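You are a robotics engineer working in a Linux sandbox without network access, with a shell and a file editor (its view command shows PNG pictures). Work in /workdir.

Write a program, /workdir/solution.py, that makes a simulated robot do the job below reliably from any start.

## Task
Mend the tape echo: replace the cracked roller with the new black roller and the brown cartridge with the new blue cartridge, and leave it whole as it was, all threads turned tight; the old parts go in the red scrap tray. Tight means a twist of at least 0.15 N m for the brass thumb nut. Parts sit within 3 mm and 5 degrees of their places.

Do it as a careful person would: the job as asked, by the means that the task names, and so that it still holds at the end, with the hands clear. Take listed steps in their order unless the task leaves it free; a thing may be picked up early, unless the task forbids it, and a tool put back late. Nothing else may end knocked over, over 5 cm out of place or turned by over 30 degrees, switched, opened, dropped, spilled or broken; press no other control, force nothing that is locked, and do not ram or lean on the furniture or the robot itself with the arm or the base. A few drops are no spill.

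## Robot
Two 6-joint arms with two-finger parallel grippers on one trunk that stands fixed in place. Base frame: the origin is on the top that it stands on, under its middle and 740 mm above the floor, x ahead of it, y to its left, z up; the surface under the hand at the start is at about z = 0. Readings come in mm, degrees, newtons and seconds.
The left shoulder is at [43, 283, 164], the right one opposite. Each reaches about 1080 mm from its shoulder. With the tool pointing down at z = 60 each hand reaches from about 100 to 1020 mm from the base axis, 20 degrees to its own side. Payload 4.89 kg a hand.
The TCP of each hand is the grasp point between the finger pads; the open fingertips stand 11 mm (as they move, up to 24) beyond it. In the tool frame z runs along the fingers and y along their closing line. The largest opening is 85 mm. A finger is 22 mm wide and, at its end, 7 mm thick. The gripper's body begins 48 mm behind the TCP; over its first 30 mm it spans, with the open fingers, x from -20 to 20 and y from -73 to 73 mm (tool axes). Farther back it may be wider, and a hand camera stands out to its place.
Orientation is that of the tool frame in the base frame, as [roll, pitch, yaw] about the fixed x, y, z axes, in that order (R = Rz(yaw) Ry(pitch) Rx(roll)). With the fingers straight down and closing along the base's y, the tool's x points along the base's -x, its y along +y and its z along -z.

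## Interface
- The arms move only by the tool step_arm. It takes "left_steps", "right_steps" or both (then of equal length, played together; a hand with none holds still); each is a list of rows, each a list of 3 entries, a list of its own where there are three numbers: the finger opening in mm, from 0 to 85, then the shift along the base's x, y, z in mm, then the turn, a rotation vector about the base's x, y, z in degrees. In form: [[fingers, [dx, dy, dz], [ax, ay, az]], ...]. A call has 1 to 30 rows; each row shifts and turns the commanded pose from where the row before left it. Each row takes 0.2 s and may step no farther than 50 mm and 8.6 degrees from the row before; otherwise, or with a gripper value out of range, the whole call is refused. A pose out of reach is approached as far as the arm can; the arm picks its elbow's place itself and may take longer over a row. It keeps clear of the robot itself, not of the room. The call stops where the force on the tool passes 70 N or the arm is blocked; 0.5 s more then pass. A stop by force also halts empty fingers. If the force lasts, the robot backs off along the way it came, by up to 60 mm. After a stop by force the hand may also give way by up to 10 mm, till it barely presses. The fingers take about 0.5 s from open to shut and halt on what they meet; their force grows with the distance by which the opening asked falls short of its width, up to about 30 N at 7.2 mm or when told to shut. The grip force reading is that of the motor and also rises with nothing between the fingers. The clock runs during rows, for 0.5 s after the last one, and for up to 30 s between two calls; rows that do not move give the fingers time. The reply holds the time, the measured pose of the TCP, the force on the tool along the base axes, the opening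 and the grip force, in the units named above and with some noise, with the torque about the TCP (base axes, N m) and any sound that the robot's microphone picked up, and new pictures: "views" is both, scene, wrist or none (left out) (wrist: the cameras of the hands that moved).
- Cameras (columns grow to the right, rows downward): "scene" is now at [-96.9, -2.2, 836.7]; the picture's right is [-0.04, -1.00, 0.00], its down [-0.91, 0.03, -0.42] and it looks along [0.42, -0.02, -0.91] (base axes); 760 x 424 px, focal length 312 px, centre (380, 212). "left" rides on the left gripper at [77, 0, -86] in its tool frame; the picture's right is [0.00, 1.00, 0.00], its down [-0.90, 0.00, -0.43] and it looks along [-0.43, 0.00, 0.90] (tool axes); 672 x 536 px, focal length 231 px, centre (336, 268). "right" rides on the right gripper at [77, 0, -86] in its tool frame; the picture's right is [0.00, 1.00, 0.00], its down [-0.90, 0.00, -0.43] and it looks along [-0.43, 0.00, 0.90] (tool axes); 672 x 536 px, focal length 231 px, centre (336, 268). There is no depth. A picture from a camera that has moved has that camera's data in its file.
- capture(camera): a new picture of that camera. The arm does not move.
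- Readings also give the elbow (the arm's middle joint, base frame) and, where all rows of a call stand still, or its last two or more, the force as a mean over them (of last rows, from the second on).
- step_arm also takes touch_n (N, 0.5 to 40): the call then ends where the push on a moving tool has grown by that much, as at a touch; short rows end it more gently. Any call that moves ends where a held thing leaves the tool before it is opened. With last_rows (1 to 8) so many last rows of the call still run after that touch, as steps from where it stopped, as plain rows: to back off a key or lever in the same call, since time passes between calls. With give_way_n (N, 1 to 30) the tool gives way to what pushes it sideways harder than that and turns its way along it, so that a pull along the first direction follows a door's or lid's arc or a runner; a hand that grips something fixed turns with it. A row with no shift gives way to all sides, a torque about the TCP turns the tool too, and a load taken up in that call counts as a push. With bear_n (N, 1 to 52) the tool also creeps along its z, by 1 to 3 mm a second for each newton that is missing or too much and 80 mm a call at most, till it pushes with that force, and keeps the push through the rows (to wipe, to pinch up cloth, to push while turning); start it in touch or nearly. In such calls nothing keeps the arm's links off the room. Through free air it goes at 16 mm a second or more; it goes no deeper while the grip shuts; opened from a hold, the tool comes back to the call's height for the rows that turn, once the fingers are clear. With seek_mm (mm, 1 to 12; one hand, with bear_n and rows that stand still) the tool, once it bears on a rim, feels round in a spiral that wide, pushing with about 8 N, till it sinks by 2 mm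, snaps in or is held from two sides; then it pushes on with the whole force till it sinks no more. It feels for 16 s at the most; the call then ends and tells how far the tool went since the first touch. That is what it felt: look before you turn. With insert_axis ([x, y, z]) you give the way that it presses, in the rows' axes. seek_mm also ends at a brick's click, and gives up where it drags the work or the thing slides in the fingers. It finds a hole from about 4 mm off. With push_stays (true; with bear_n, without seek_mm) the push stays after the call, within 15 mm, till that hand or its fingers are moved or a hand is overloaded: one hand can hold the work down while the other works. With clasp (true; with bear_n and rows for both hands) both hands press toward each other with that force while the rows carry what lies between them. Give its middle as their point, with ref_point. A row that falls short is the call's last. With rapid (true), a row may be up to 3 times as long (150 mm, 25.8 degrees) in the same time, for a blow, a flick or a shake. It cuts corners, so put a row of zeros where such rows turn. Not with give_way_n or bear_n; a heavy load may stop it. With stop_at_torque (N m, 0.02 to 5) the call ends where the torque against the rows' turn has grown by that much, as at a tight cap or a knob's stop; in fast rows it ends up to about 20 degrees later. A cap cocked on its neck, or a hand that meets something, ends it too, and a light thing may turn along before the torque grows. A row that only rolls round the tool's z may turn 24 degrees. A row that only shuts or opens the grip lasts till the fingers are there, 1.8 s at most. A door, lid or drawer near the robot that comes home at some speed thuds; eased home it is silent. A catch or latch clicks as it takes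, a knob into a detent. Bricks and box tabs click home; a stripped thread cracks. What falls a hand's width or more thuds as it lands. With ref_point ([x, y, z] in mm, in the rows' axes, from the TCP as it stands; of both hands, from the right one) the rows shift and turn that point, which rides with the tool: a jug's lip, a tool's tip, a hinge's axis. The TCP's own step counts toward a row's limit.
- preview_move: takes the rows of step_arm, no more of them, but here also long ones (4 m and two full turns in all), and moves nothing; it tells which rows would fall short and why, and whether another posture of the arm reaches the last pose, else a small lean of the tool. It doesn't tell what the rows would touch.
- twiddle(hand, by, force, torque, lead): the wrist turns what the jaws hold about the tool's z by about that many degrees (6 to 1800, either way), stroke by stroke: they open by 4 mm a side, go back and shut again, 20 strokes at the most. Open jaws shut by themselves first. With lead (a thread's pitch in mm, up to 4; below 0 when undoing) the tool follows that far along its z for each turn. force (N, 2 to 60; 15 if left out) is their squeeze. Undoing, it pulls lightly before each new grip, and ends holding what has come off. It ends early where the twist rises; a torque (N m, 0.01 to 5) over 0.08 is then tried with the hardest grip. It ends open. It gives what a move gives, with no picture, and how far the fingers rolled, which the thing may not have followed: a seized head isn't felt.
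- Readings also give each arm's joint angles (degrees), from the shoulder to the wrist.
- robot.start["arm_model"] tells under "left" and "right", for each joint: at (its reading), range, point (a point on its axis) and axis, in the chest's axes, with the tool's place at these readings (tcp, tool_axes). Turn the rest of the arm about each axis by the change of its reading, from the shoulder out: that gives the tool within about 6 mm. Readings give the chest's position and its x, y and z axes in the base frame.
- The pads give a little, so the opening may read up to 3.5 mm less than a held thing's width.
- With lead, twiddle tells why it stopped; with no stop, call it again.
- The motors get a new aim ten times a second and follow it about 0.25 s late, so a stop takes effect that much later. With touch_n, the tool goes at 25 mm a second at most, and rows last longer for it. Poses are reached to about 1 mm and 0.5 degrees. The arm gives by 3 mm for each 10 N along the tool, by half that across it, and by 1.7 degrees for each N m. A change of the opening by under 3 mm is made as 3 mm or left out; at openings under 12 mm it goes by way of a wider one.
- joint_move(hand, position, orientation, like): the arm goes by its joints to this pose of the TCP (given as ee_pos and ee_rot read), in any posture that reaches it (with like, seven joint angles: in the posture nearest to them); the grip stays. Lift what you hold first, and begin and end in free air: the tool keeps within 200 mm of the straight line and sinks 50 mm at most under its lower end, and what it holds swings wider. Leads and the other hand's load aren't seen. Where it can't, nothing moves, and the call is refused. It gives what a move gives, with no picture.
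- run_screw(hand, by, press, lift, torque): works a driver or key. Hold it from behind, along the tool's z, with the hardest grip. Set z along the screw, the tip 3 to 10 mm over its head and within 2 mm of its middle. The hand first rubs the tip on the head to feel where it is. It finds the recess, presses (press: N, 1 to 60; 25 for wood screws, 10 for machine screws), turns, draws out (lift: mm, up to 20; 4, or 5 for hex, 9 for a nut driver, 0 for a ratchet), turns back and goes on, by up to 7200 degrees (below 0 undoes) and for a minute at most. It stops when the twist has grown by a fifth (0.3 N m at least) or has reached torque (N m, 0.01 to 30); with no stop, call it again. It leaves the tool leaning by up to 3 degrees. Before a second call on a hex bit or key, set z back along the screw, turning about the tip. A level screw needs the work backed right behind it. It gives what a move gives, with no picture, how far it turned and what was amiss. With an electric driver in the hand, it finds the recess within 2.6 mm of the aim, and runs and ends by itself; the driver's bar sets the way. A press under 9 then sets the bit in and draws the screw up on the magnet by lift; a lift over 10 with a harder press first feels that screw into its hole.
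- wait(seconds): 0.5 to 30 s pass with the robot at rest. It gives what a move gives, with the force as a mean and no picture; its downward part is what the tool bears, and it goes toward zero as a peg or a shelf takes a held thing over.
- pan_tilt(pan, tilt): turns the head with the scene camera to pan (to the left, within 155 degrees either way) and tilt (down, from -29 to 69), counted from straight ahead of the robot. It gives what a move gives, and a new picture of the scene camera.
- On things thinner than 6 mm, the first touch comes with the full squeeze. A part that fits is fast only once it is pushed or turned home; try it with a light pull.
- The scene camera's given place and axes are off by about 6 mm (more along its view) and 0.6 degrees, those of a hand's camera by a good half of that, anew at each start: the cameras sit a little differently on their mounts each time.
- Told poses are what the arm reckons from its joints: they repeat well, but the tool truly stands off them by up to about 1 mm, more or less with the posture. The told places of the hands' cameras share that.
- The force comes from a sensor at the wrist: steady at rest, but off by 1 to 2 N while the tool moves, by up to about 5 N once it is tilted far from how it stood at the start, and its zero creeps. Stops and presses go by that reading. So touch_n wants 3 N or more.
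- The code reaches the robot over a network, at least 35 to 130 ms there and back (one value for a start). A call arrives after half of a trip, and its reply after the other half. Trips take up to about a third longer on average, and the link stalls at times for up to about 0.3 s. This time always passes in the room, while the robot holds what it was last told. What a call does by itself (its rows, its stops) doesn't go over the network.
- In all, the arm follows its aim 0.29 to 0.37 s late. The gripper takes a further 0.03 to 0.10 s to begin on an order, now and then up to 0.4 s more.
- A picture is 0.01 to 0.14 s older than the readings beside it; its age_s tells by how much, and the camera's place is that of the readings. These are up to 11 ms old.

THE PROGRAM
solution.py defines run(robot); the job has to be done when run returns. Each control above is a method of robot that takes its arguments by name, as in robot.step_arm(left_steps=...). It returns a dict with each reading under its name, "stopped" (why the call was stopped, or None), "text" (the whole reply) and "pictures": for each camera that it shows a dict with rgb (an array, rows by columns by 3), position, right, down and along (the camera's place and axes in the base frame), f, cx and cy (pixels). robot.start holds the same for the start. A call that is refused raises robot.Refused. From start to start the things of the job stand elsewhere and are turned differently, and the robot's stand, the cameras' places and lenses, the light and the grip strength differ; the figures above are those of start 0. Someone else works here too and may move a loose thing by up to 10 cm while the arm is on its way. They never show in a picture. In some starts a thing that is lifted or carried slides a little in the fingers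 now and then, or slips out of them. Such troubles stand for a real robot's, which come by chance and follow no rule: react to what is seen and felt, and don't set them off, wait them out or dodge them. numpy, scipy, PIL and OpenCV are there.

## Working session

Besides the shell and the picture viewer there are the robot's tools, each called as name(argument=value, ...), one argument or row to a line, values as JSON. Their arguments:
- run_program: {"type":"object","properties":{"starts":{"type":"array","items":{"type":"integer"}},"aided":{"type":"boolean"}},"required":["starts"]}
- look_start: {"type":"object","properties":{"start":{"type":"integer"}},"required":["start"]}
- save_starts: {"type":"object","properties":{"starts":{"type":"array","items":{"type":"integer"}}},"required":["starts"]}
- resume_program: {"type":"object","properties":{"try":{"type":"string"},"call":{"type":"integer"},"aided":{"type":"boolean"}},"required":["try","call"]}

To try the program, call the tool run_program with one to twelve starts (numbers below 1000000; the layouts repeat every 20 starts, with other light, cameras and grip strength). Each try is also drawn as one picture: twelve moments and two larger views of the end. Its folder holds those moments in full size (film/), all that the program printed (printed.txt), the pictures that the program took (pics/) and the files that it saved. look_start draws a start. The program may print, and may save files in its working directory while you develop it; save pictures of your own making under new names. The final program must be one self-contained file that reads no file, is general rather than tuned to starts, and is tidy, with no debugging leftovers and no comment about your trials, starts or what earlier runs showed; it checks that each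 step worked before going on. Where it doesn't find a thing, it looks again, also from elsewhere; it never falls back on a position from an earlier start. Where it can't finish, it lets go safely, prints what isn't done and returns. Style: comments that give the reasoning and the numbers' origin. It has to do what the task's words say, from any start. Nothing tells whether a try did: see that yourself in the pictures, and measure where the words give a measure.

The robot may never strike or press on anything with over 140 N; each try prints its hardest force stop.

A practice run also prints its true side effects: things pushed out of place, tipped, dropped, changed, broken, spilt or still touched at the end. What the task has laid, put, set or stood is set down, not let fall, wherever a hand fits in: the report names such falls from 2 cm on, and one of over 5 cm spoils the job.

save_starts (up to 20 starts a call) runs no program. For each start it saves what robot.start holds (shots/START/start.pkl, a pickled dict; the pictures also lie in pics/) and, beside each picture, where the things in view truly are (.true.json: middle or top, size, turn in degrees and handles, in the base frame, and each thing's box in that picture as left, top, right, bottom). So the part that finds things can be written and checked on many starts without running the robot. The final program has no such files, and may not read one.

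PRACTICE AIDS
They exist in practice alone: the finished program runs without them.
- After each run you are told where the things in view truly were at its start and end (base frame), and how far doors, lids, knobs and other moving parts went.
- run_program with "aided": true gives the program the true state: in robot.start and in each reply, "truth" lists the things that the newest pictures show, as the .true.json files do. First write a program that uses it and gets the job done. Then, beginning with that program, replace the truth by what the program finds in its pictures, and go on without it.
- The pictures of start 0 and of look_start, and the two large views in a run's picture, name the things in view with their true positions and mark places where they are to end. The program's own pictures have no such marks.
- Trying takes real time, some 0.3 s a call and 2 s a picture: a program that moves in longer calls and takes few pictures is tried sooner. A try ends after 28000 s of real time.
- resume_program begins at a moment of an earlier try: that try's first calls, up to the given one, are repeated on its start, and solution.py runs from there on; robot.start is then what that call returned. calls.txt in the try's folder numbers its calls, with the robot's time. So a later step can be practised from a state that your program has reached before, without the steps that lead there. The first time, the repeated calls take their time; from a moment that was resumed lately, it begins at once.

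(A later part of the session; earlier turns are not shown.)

```bash
cd /workdir && ls && ls src && wc -l src/*.py && cat mk.sh && cat src/a_geom.py
```

```text
M0.npy
dv.py
e1.py
e10.py
e11.py
e12.py
e13.py
e2.py
e3.py
e4.py
e5.py
e6.py
e7.py
e8.py
e9.py
lg.sh
lib0.py
mk.sh
mont.py
ortho.py
pics
runs
shots
solution.py
src
start0
t1.py
t2.py
t3.py
t4.py
t5.py
v
a_geom.py
b_fit.py
c_models.py
m_arm.py
  125 src/a_geom.py
  180 src/b_fit.py
   40 src/c_models.py
  171 src/m_arm.py
  516 total
#!/bin/bash
cat /workdir/lib0.py "$1" > /workdir/solution.py
import itertools

import cv2
import numpy as np
from numpy.linalg import inv, norm
from scipy.spatial.transform import Rotation


# ---------------------------------------------------------------------------------------------
# Frames and boxes. A pose is a 4 x 4 matrix in mm; a solid is (pose, [[low corner, high corner]]).
# ---------------------------------------------------------------------------------------------

X, Y, Z = np.eye(3)


def shift(x=0., y=0., z=0.):
    pose = np.eye(4)
    pose[:3, 3] = x, y, z
    return pose


def turn(axis, degrees):
    pose = np.eye(4)
    pose[:3, :3] = Rotation.from_rotvec(np.asarray(axis, float) * degrees, degrees=True).as_matrix()
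    return pose


def twist(six):
    """Pose from a shift (mm) and a rotation vector (degrees)."""
    return shift(*six[:3]) @ turn(six[3:], 1)


def untwist(pose):
    return np.r_[pose[:3, 3], Rotation.from_matrix(pose[:3, :3]).as_rotvec(degrees=True)]


def carry(pose, points):
    return np.asarray(points, float) @ pose[:3, :3].T + pose[:3, 3]


def unit(v):
    return v / np.maximum(norm(v, axis=-1, keepdims=True), 1e-9)


def angle(a, b):
    return np.degrees(np.arccos(np.clip(unit(a) @ unit(b), -1, 1)))


def wrap(degrees, period=360):
    return (degrees + period / 2) % period - period / 2


def heading(pose):
    return np.degrees(np.arctan2(pose[1, 0], pose[0, 0]))


def standing(point, yaw=0.):
    return shift(*point) @ turn(Z, yaw)


def tipped(axis):
    """The least rotation that takes z to this axis."""
    hinge = np.cross(Z, axis)
    return turn(unit(hinge) if norm(hinge) > 1e-6 else X, angle(Z, axis))


def boxes(*rows):
    """Boxes from rows of (x from, x to, y from, y to, z from, z to)."""
    return np.sort(np.array(rows, float).reshape(-1, 3, 2)).transpose(0, 2, 1)


def hull_points(shape, pitch):
    """Points all over the faces of these boxes, at most pitch apart."""
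    found = []
    for low, high in shape:
        lines = [np.linspace(a, b, int(np.ceil((b - a) / pitch)) + 1) for a, b in zip(low, high)]
        grid = np.stack(np.meshgrid(*lines), -1).reshape(-1, 3)
        found.append(grid[((grid == low) | (grid == high)).any(1)])
    return np.vstack(found)


def clearance(points, solids):
    """Least distance from the points to the solids; below 0 inside one."""
    least = np.inf
    for pose, shape in solids:
        local = carry(inv(pose), points)[:, None]
        out = np.maximum(shape[:, 0] - local, local - shape[:, 1])
        least = min(least, (norm(np.maximum(out, 0), axis=2) + np.minimum(out.max(2), 0)).min())
    return least


def hidden(points, eye, solids):
    """Which points have a solid between them and the eye."""
    blocked = np.zeros(len(points), bool)
    for pose, shape in solids:
        start = carry(inv(pose), eye)
        way = carry(inv(pose), points)[:, None] - start + 1e-9
        a, b = (shape[:, 0] - start) / way, (shape[:, 1] - start) / way
        enter, leave = np.minimum(a, b).max(2), np.maximum(a, b).min(2)
        blocked |= ((enter < leave) & (enter < 0.99) & (enter > 0)).any(1)
    return blocked


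# ---------------------------------------------------------------------------------------------
# The hand
# ---------------------------------------------------------------------------------------------

DOWN = turn(Y, 180)  # fingers down, closing along y, the camera on the robot's side


def fingertip(opening):
    """How far the tips stand beyond the TCP: they swing on 57 mm links, 11 mm out when open."""
    return np.sqrt(57.15 ** 2 - (opening / 2 - 5.3) ** 2) - 32.4


def hand_shape(opening):
    """Pads, knuckles, links, palm, body and camera in the tool frame, as measured from the side."""
    tip, pad = fingertip(opening), opening / 2
    rows = [(-20, 20, -42, 42, -95, -48), (-38, 38, -38, 38, -200, -95), (38, 97, -21, 21, -122, -78)]
    for s in (1, -1):
        rows += [(-11, 11, s * pad, s * (pad + 8), tip - 20, tip),
                 (-11, 11, s * pad, s * (pad + 13), tip - 42, tip - 20),
                 (-14, 14, s * (pad - 2), s * (pad + 31), tip - 58, tip - 42),
                 (-20, 20, s * 10, s * min(pad + 44, 74), -90, tip - 55)]
    return boxes(*rows)
```

```bash
cd /workdir && cat src/b_fit.py src/c_models.py
```

```text
# ---------------------------------------------------------------------------------------------
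# Pictures, and fitting a model's edges to them
# ---------------------------------------------------------------------------------------------

# An edge sample is a row: point (3), tangent (3), outward direction (3), kind, half width.
# ANY is a step of any colour, DARK and LIGHT say how the inside looks, STRIPE is a thin dark line.
ANY, DARK, LIGHT, STRIPE = range(4)
EDGE_SEEN = 0.07  # contrast across 2 px that stands clear of the grain of wood and sensor


def samples(points, tangent, outward, kind, half_width=0.):
    rows = np.empty((len(points), 11))
    rows[:, :3], rows[:, 3:6], rows[:, 6:9], rows[:, 9:] = points, tangent, outward, (kind, half_width)
    return rows


def segment(a, b, outward, kind, pitch, half_width=0.):
    a, b = np.array(a, float), np.array(b, float)
    count = max(2, int(norm(b - a) / pitch))
    at = (np.arange(count)[:, None] + 0.5) / count
    return samples(a + at * (b - a), unit(b - a), outward, kind, half_width)


def circle(centre, radius, kind, count, half_width=0.):
    at = (np.arange(count) + 0.5) * 2 * np.pi / count
    out = np.c_[np.cos(at), np.sin(at), 0 * at]
    return samples(centre + radius * out, np.cross(Z, out), out, kind, half_width)


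def rectangle(centre, half_x, half_y, kind, pitch, corner=0.):
    sides = []
    for out, along, depth, half in ((X, Y, half_x, half_y), (Y, X, half_y, half_x)):
        for s in (1, -1):
            middle, reach = centre + s * depth * out, (half - corner) * along
            sides.append(segment(middle - reach, middle + reach, s * out, kind, pitch))
    return np.vstack(sides)


def cylinder(eye, centre, radius, height, kind, count):
    """The outline of an upright cylinder as seen from the eye."""
    to_eye, found = eye - centre, []
    for s in (1, -1):
        rim = circle(centre + s * height / 2 * Z, radius, kind, count)
        side_seen = rim[:, 6:9] @ to_eye > radius
        found.append(rim[side_seen != (s * to_eye[2] > height / 2)])
    distance = norm(to_eye[:2])
    if distance > 1.5 * radius:
        for s in (1, -1):
            out = turn(Z, s * np.degrees(np.arccos(radius / distance)))[:3, :2] @ unit(to_eye[:2])
            middle = centre + radius * out
            found.append(segment(middle - 0.4 * height * Z, middle + 0.4 * height * Z, out, kind, 2.5))
    return np.vstack(found)


def block(eye, centre, half, kind, pitch, fillet=0.):
    """The outline of a box with rounded edges as seen from the eye."""
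    to_eye, axes, half, found = eye - centre, np.eye(3), np.array(half, float), []
    for i, j, k in ((0, 1, 2), (1, 2, 0), (2, 0, 1)):
        for s, t in itertools.product((1, -1), repeat=2):
            if (s * to_eye[i] > half[i]) == (t * to_eye[j] > half[j]):
                continue
            core = centre + s * (half[i] - fillet) * axes[i] + t * (half[j] - fillet) * axes[j]
            out = unit(np.cross(axes[k], eye - core))
            out *= np.sign(s * out[i] + t * out[j])
            reach = (half[k] - fillet - 1) * axes[k]
            found.append(segment(core + fillet * out - reach, core + fillet * out + reach, out, kind, pitch))
    return np.vstack(found)


class View:
    """One picture, with the camera's place and the solids that stand in its way."""

    def __init__(self, picture, mount, blockers=()):
        self.rgb = cv2.GaussianBlur(picture['rgb'].astype(np.float32), (0, 0), 0.6)
        self.f, self.centre = picture['f'], np.array([picture['cx'], picture['cy']]) - 0.5
        self.told = shift(*picture['position'])
        axes = np.array([picture[k] for k in ('right', 'down', 'along')]).T
        self.told[:3, :3] = Rotation.from_matrix(axes).as_matrix()
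        self.pose = self.told @ mount
        self.blockers = list(blockers)

    @property
    def eye(self):
        return self.pose[:3, 3]

    def project(self, points):
        local = carry(inv(self.pose), points)
        return self.centre + self.f * local[..., :2] / np.maximum(local[..., 2:], 1e-3)

    def ray(self, pixel):
        return self.pose[:3, :3] @ unit(np.r_[(np.asarray(pixel) - self.centre) / self.f, 1])

    def at_height(self, pixel, z):
        way = self.ray(pixel)
        return self.eye + way * (z - self.eye[2]) / min(way[2], -1e-3)

    def sees(self, points, solids=(), border=3):
        pixels = self.project(points)
        inside = ((pixels > border) & (pixels < np.array(self.rgb.shape[1::-1]) - 1 - border)).all(1)
        return inside & ~hidden(points, self.eye, self.blockers + list(solids))

    def pick(self, layer, pixels):
        pixels = np.clip(pixels, -9, 9999).astype(np.float32)
        return cv2.remap(layer, pixels[..., 0], pixels[..., 1], cv2.INTER_LINEAR)

    def find_edges(self, pixels, normals, kinds, half_widths, reach):
        """Offset along each normal (px) and contrast of the best edge of its kind within reach."""
        gap = np.clip(np.round(2 * half_widths), 2, 8).astype(int)[:, None]
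        last = int(2 * reach) + 1
        at = np.arange(-last - 10, last + 11) / 2
        along = normals[:, ::-1] * (1, -1)
        lines = pixels[:, None] + at[:, None] * normals[:, None]
        profile = sum(self.pick(self.rgb, lines + k * along[:, None]) for k in (-1, 0, 1)) / 3
        step = (profile[:, 4:] - profile[:, :-4]) / (profile[:, 6:-6].mean((1, 2), keepdims=True) + 25)
        rise, rows, at = step.mean(2), np.arange(len(step))[:, None], at[10:-10]
        index = np.arange(len(at)) + 8
        contrast = np.choose(kinds[:, None].astype(int), [
            norm(step[:, index], axis=2) / np.sqrt(3), rise[:, index], -rise[:, index],
            np.minimum(rise[rows, index + gap], -rise[rows, index - gap])
            + (rise[rows, index + gap] - rise[rows, index - gap]) / 2])
        middle, before, after = contrast[:, 1:-1], contrast[:, :-2], contrast[:, 2:]
        peaks = np.where((middle >= before) & (middle >= after), np.maximum(middle, 0), 0)
        best = (rows[:, 0], (np.sqrt(peaks) * np.exp(-(at[1:-1] / reach) ** 2 / 2)).argmax(1))
        bend = np.minimum(before[best] + after[best] - 2 * middle[best], -1e-6)
        return at[1:-1][best[1]] + np.clip((before[best] - after[best]) / bend, -1, 1) / 4, peaks[best]


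def match(view, model, pose, reach, solids=()):
    """Pair the model's visible edge samples with the picture's edges.

    Returns the samples, their offsets (px), contrasts, and how each offset answers a small shift
    of its point in the camera's axes.
    """
    rows = model(carry(inv(pose), view.eye))
    rows = rows[view.sees(carry(pose, rows[:, :3]), solids)]
    if not len(rows):
        return rows, np.zeros(0), np.zeros(0), np.zeros((0, 3))
    to_camera = inv(view.pose) @ pose
    points, rotation = carry(to_camera, rows[:, :3]), to_camera[:3, :3]
    across = np.cross(points, rows[:, 3:6] @ rotation.T)
    outward = (across * (rows[:, 6:9] @ rotation.T)).sum(1, keepdims=True)
    across *= np.where(outward < 0, -1, 1) / np.maximum(norm(across[:, :2], axis=1, keepdims=True), 1e-9)
    gain = across * view.f / points[:, 2:]
    half_widths = rows[:, 10] * (gain * (rows[:, 6:9] @ rotation.T)).sum(1)
    pixels = view.centre + view.f * points[:, :2] / points[:, 2:]
    return (rows, *view.find_edges(pixels, across[:, :2], rows[:, 9], half_widths, reach), gain)


def fit(views, model, pose, slack, reaches=(6, 4, 3, 2, 2, 1.5), solids=(), mount_slack=None):
    """Move the pose till the model's edges lie on those of the pictures (robust Gauss-Newton).

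    slack is how far the pose may be off: mm along, then degrees about its own axes. With
    mount_slack the camera's seat on the hand is fitted too, and the views are corrected by it.
    Returns the pose and the share of the model's visible edges that were found where it puts them.
    """
    first, seat = pose, np.eye(4)
    stiffness = 1 / np.r_[slack, mount_slack or [1e-4] * 6] ** 2
    for reach in reaches:
        normal, pull = np.diag(stiffness), -stiffness * np.r_[untwist(inv(first) @ pose), untwist(seat)]
        for view in views:
            rows, offset, contrast, gain = match(view, model, pose, reach, solids)
            to_camera = inv(view.pose) @ pose
            own = gain @ to_camera[:3, :3]
            slope = np.c_[own, np.radians(np.cross(rows[:, :3], own)),
                          -gain, -np.radians(np.cross(carry(to_camera, rows[:, :3]), gain))]
            weight = np.clip(contrast / EDGE_SEEN - 0.5, 0, 1) / (1 + (offset / (0.4 * reach)) ** 2)
            normal, pull = normal + slope.T * weight @ slope, pull + slope.T * weight @ offset
        step = np.linalg.solve(normal, pull)
        pose, seat = pose @ twist(step[:6]), seat @ twist(step[6:])
        for view in views if mount_slack else ():
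            view.pose = view.pose @ twist(step[6:])
    return pose, support(views, model, pose, solids)


def support(views, model, pose, solids=()):
    found = np.concatenate([np.clip(contrast / EDGE_SEEN - 0.5, 0, 1) * np.exp(-(offset / 1.1) ** 4)
                            for _, offset, contrast, _ in (match(v, model, pose, 2, solids) for v in views)])
    return found.sum() / max(len(found), 20)


# ---------------------------------------------------------------------------------------------
# The tape echo. Its frame lies on the table under its middle: x to the back, y to the left.
# All measures were taken from calibrated pictures of the device and its parts.
# ---------------------------------------------------------------------------------------------

DECK = 80.
CONTROLS = [np.array([-54.9, y, DECK]) for y in (0, -45, -90)]


def deck_edges(eye):
    """What is printed or fixed on the deck and shows with the cover on or off."""
    found = [rectangle(DECK * Z, 82, 126.8, LIGHT, 5, 4)]
    for place in CONTROLS:
        found += [circle(place, 13.3, STRIPE, 32, 0.3), cylinder(eye, place + 2.6 * Z, 9.25, 8, DARK, 24)]
    return np.vstack(found)


def cover_edges(eye):
    """The cover's frame is under its middle: 36 high, with eight slots and a mushroom knob."""
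    found = [cylinder(eye, 47.4 * Z, 10.7, 9.8, DARK, 32)]
    for y in (-52, -44, -36, -28, 28, 36, 44, 52):
        found += [segment((-27, y, 35.9), (27, y, 35.9), Y, STRIPE, 4, 1.),
                  samples(np.array([[-29.9, y, 35.9], [29.9, y, 35.9]]), Y, [-X, X], DARK)]
    return np.vstack(found)


def placed(model, pose):
    """A model's edges in the frame in which it has this pose."""
    def edges(eye):
        rows = model(carry(inv(pose), eye))
        rows[:, :9] = (rows[:, :9].reshape(-1, 3) @ pose[:3, :3].T).reshape(-1, 9)
        rows[:, :3] += pose[:3, 3]
        return rows
    return edges


def joined(*models):
    return lambda eye: np.vstack([model(eye) for model in models])
```

```bash
cd /workdir && cat src/m_arm.py; cat dv.py
```

```text
# ---------------------------------------------------------------------------------------------
# An arm: where it can go, and moving it
# ---------------------------------------------------------------------------------------------

class Setback(Exception):
    """A step did not work out; it may be tried again."""


def lean_and_yaw(tool):
    """Split a tool's orientation into its lean from straight down (rotation vector) and its yaw."""
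    lean = tipped(-tool[:3, 2])
    return untwist(lean)[3:], heading(inv(lean) @ tool @ inv(DOWN))


class Arm:
    LINK_RADIUS = 58  # of the wrist's housings and the forearm
    WRIST_ROLL = 165  # of the 175 degrees that the last joint has either way

    def __init__(self, robot, side):
        self.robot, self.side, self.reply = robot, side, robot.start
        model, chest = robot.start['arm_model'][side], shift(*robot.start['chest position'])
        chest[:3, :3] = np.array(robot.start['chest axes']).T
        self.driven = [i for i, axis in enumerate(model['axis']) if norm(axis) > 0.5]
        self.axes = unit(np.array(model['axis'])[self.driven] @ chest[:3, :3].T)
        self.pivots = carry(chest, model['point'])[self.driven]
        self.rest, self.limits = np.array(model['at'])[self.driven], np.array(model['range'])[self.driven]
        self.rest_tool = shift(*model['tcp'])
        self.rest_tool[:3, :3] = Rotation.from_matrix(np.array(model['tool_axes']).T).as_matrix()
        self.rest_tool = chest @ self.rest_tool
        self.base = self.pivots[0] * (1, 1, 0)
        self.aim, self.grip = self.pose, 85.
        self.mount = np.eye(4)  # how the camera truly sits, against its told place

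    def read(self, name):
        return np.array(self.reply[f'{self.side}_{name}'], float)

    @property
    def pose(self):
        pose = shift(*self.read('ee_pos'))
        pose[:3, :3] = Rotation.from_euler('xyz', self.read('ee_rot'), degrees=True).as_matrix()
        return pose

    @property
    def joints(self):
        return self.read('joint angles')[self.driven]

    def radius(self, point):
        return norm((point - self.base)[..., :2], axis=-1)

    def forward(self, joints):
        """The tool's pose and the joints' pivots and axes at these angles."""
        turns = Rotation.from_rotvec(self.axes * (joints - self.rest)[:, None], degrees=True).as_matrix()
        chain, pivots, axes = np.eye(4), [], []
        for rotation, pivot, axis in zip(turns, self.pivots, self.axes):
            pivots.append(carry(chain, pivot))
            axes.append(chain[:3, :3] @ axis)
            link = shift(*(pivot - rotation @ pivot))
            link[:3, :3] = rotation
            chain = chain @ link
        return chain @ self.rest_tool, np.array(pivots), np.array(axes)

    def solve(self, tool):
        """Joint angles for a tool pose, in the posture that the arm started in, or None."""
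        joints = self.rest.copy()
        here, there = (pose[:3, 3] - self.base for pose in (self.rest_tool, tool))
        swing = np.degrees(np.arctan2(np.cross(here, there)[2], here[:2] @ there[:2]))
        joints[0] += swing * self.axes[0, 2]
        joints[5] += wrap(lean_and_yaw(tool)[1] - lean_and_yaw(self.forward(joints)[0])[1]) * self.axes[5, 2]
        for _ in range(25):
            pose, pivots, axes = self.forward(joints)
            error = np.r_[tool[:3, 3] - pose[:3, 3], untwist(tool @ inv(pose))[3:]]
            if norm(error) < 0.3:
                joints[5] = wrap(joints[5])
                inside = ((joints > self.limits[:, 0] + 5) & (joints < self.limits[:, 1] - 5)).all()
                straight_wrist = abs(np.sin(np.radians(joints[4]))) < 0.3
                return joints if inside and not straight_wrist and abs(joints[5]) < self.WRIST_ROLL else None
            slope = np.c_[np.radians(np.cross(axes, pose[:3, 3] - pivots)), axes].T
            step = np.linalg.solve(slope.T @ slope + 1e-3 * np.eye(6), slope.T @ error)
            joints += step / max(1, abs(step).max() / 25)
        return None

    def link_points(self, joints):
        """Points along the middle of the forearm and the wrist."""
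        tool, pivots, _ = self.forward(joints)
        wrist = pivots[5] - 100 * tool[:3, 2]
        chain = [pivots[2], pivots[3], pivots[4], wrist, pivots[5] - 30 * tool[:3, 2]]
        return np.vstack([np.linspace(a, b, int(norm(b - a) / 30) + 2) for a, b in zip(chain, chain[1:])])

    def line(self, start, end, pace, turn_pace=8.):
        """Poses from start to end, pace mm apart at most.

        The yaw goes the way round that keeps the last joint inside its range, and the path bends
        round the arm's own base.
        """
        (lean_a, yaw_a), (lean_b, yaw_b) = lean_and_yaw(start), lean_and_yaw(end)
        yaw = wrap(yaw_b - yaw_a)
        if abs(yaw) > 1 or norm(end[:3, 3] - start[:3, 3]) > 60:
            first, last = self.joints if start is self.aim else self.solve(start), self.solve(end)
            if first is not None and last is not None:
                needed = (last[5] - first[5]) * self.axes[5, 2] + (last[0] - first[0]) * self.axes[0, 2]
                yaw += 360 * round((needed - yaw) / 360)
        only_roll = np.allclose(start[:3, 2:], end[:3, 2:], atol=0.02)
        count = int(max(1, np.ceil(norm(end[:3, 3] - start[:3, 3]) / pace),
                        np.ceil((abs(yaw) + norm(lean_b - lean_a)) / (16 if only_roll else turn_pace))))
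        nearest = min(260, self.radius(start[:3, 3]), self.radius(end[:3, 3]))
        poses = []
        for t in np.arange(1, count + 1) / count:
            point = start[:3, 3] + t * (end[:3, 3] - start[:3, 3])
            point[:2] += (point - self.base)[:2] * max(0, nearest / self.radius(point) - 1)
            poses.append(shift(*point) @ turn(lean_a + t * (lean_b - lean_a), 1) @ turn(Z, yaw_a + t * yaw) @ DOWN)
        return poses

    def rows(self, poses, grips=None):
        """Rows through these poses, and the aim after them.

        The robot keeps one decimal of each step, so every step is rounded here and the next one
        makes up for it.
        """
        aim, rows = self.aim.copy(), []
        for pose, grip in zip(poses, grips or itertools.repeat(self.grip)):
            step = np.round(pose[:3, 3] - aim[:3, 3], 1)
            spin = np.round(untwist(pose @ inv(aim))[3:], 1)
            aim[:3, 3] += step
            aim[:3, :3] = turn(spin, 1)[:3, :3] @ aim[:3, :3]
            rows.append([float(grip), step.tolist(), spin.tolist()])
        return rows, aim

    def can_follow(self, poses):
        """Ask the robot whether the arm gets through these poses without meeting itself."""
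        poses = poses[::-1][::len(poses) // 30 + 1][::-1]
        try:
            text = self.robot.preview_move(**{f'{self.side}_steps': self.rows(poses)[0]})['text']
        except self.robot.Refused:
            return False
        return 'fall short' not in text

    def run(self, poses, grips=None, **options):
        """Follow the poses, one a row. Returns why the robot stopped, or None."""
        for i in range(0, len(poses), 30):
            rows, aim = self.rows(poses[i:i + 30], grips and grips[i:i + 30])
            self.reply = self.robot.step_arm(**{f'{self.side}_steps': rows}, **options)
            self.aim, self.grip = aim, rows[-1][0]
            short = 'out of reach' in self.reply['text']
            if self.reply['stopped'] or short or 'bear_n' in options:
                self.aim = self.pose
            if self.reply['stopped'] or short:
                return self.reply['stopped'] or 'out of reach'
        return None

    def go(self, *goals, pace=40., **options):
        """Move through the goals in straight lines and come to rest; any stop is a setback."""
        poses, start = [], self.aim
        for goal in goals:
            poses += self.line(start, goal, pace) + [goal]
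            start = goal
        stopped = self.run(poses, **options)
        if stopped:
            raise Setback(stopped)
        # In free air the tool rests within 0.6 mm of its aim; beyond that my reckoning is off.
        if norm(self.pose[:3, 3] - self.aim[:3, 3]) > 1.2 and norm(self.read('contact_force')) < 3:
            self.aim = self.pose

    def fingers(self, opening):
        self.run([self.aim] * 3, [opening] * 3)
        return float(self.read('width'))

    def look(self):
        picture = self.robot.capture(camera=self.side)['pictures'][self.side]
        return View(picture, self.mount, [(self.pose, hand_shape(self.read('width')))])
"""offline helpers"""
import pickle,glob,sys,os
for _f in sorted(glob.glob('/workdir/src/[a-y]_*.py')): exec(compile(open(_f).read(),_f,'exec'))
np.set_printoptions(precision=2,suppress=True,linewidth=170)
def load(f): return pickle.load(open(f if f.endswith('pkl') else f+'.pkl','rb'))
def tool(r,h):
    T=shift(*r[h+'_ee_pos']); T[:3,:3]=Rotation.from_euler('xyz',r[h+'_ee_rot'],degrees=True).as_matrix(); return T
def oldview(f,mount=np.eye(4)):
    d=load(f); r=d['read']; bl=[]
    for h in ('left','right'):
        if norm(d['pic']['position']-r[h+'_ee_pos'])<130: bl=[(tool(r,h),hand_shape(r[h+'_width']))]
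    v=View(d['pic'],mount,bl); v.truth=d['truth']; v.read=r; v.name=f; return v
def tr(truth,name): return [t for t in truth if name in t['name'] and 'centre' in t]
def echo_true(truth):
    t=tr(truth,'green tape')[0]; return standing(t['centre'][:2]+[0],t['yaw']+90)
def draw(view,model,pose,solids=(),sc=3,crop=None,reach=2,im=None):
    if im is None: im=cv2.resize((255*(np.clip(view.rgb,0,255)[...,::-1]/255)**.8).astype('u1'),None,fx=sc,fy=sc,interpolation=cv2.INTER_CUBIC)
    rows,off,con,gain=match(view,model,pose,reach,solids); px=view.project(carry(pose,rows[:,:3]))
    for p,o,c in zip(px,off,con):
        ok=c>EDGE_SEEN and abs(o)<1
        cv2.circle(im,tuple(np.round((p+.5)*sc-.5).astype(int).tolist()),1,(0,255,0) if ok else (255,0,255),-1)
    if crop:
        c=np.round(view.project(pose[:3,3])*sc).astype(int); im=cv2.getRectSubPix(im,(crop,crop),(float(c[0]),float(c[1])))
    return im[::-1,::-1].copy()
def sheet(ims,cols,out='/workdir/v/a.png'):
    H=max(i.shape[0] for i in ims); W=max(i.shape[1] for i in ims)
    ims=[cv2.copyMakeBorder(i,0,H-i.shape[0],0,W-i.shape[1],0) for i in ims]
    while len(ims)%cols: ims.append(ims[0]*0)
    cv2.imwrite(out,np.vstack([np.hstack(ims[i:i+cols]) for i in range(0,len(ims),cols)]))
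def label(im,s): cv2.putText(im,s,(3,14),0,.45,(0,255,255),1); return im
def refine(sets,make,par,fixed=(),iters=8,reaches=None,verbose=True):
    """sets: list of dict(views,pose,slack,mslack,solids(fn)); make(par)->model. Joint fit of the model's numbers."""
    keys=[k for k in par if k not in fixed]; n=len(keys)
    for it in range(iters):
        reach=(reaches or [4,3,3,2,2,2,1.5,1.5,1.5,1.5])[it]
        A=np.eye(n)/9; b=np.zeros(n); model=make(par); rs=[]
        for S in sets:
            sol=S.get('solids',lambda P:[])
            S['pose'],S['q']=fit(S['views'],model,S['pose'],S['slack'],(reach,)*2,sol(S['pose']),S.get('mslack'))
            pose=S['pose']; N=np.zeros((n+12,n+12)); N[n:,n:]=np.diag(1/np.r_[S['slack'],S.get('mslack') or [1e-4]*6]**2); g=np.zeros(n+12)
            for v in S['views']:
                eye=carry(inv(pose),v.eye); base=model(eye); vis=v.sees(carry(pose,base[:,:3]),sol(pose))
                rows,off,con,gain=match(v,model,pose,reach,sol(pose)); tc=inv(v.pose)@pose; own=gain@tc[:3,:3]; J=[]
                if not len(rows): continue
                for k in keys:
                    m=make({**par,k:par[k]+1e-4})(eye)
                    J.append((((m-base)[vis,:3]/1e-4)*own).sum(1) if m.shape==base.shape else 0*off)
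                J=np.c_[np.clip(np.array(J).T,-50,50),own,np.radians(np.cross(rows[:,:3],own)),-gain,-np.radians(np.cross(carry(tc,rows[:,:3]),gain))]
                w=np.clip(con/EDGE_SEEN-.5,0,1)/(1+(off/(.4*reach))**2); N+=J.T*w@J; g+=J.T*w@off; rs.append(off[con>EDGE_SEEN])
            K=N[:n,n:]@inv(N[n:,n:]); A+=N[:n,:n]-K@N[n:,:n]; b+=g[:n]-K@g[n:]
        d=np.linalg.solve(A,b); par={**par,**{k:par[k]+x for k,x in zip(keys,d)}}
    if verbose: print({k:round(float(x),2) for k,x in par.items()},'median |res|',np.median(abs(np.concatenate(rs))).round(3))
    return par
```

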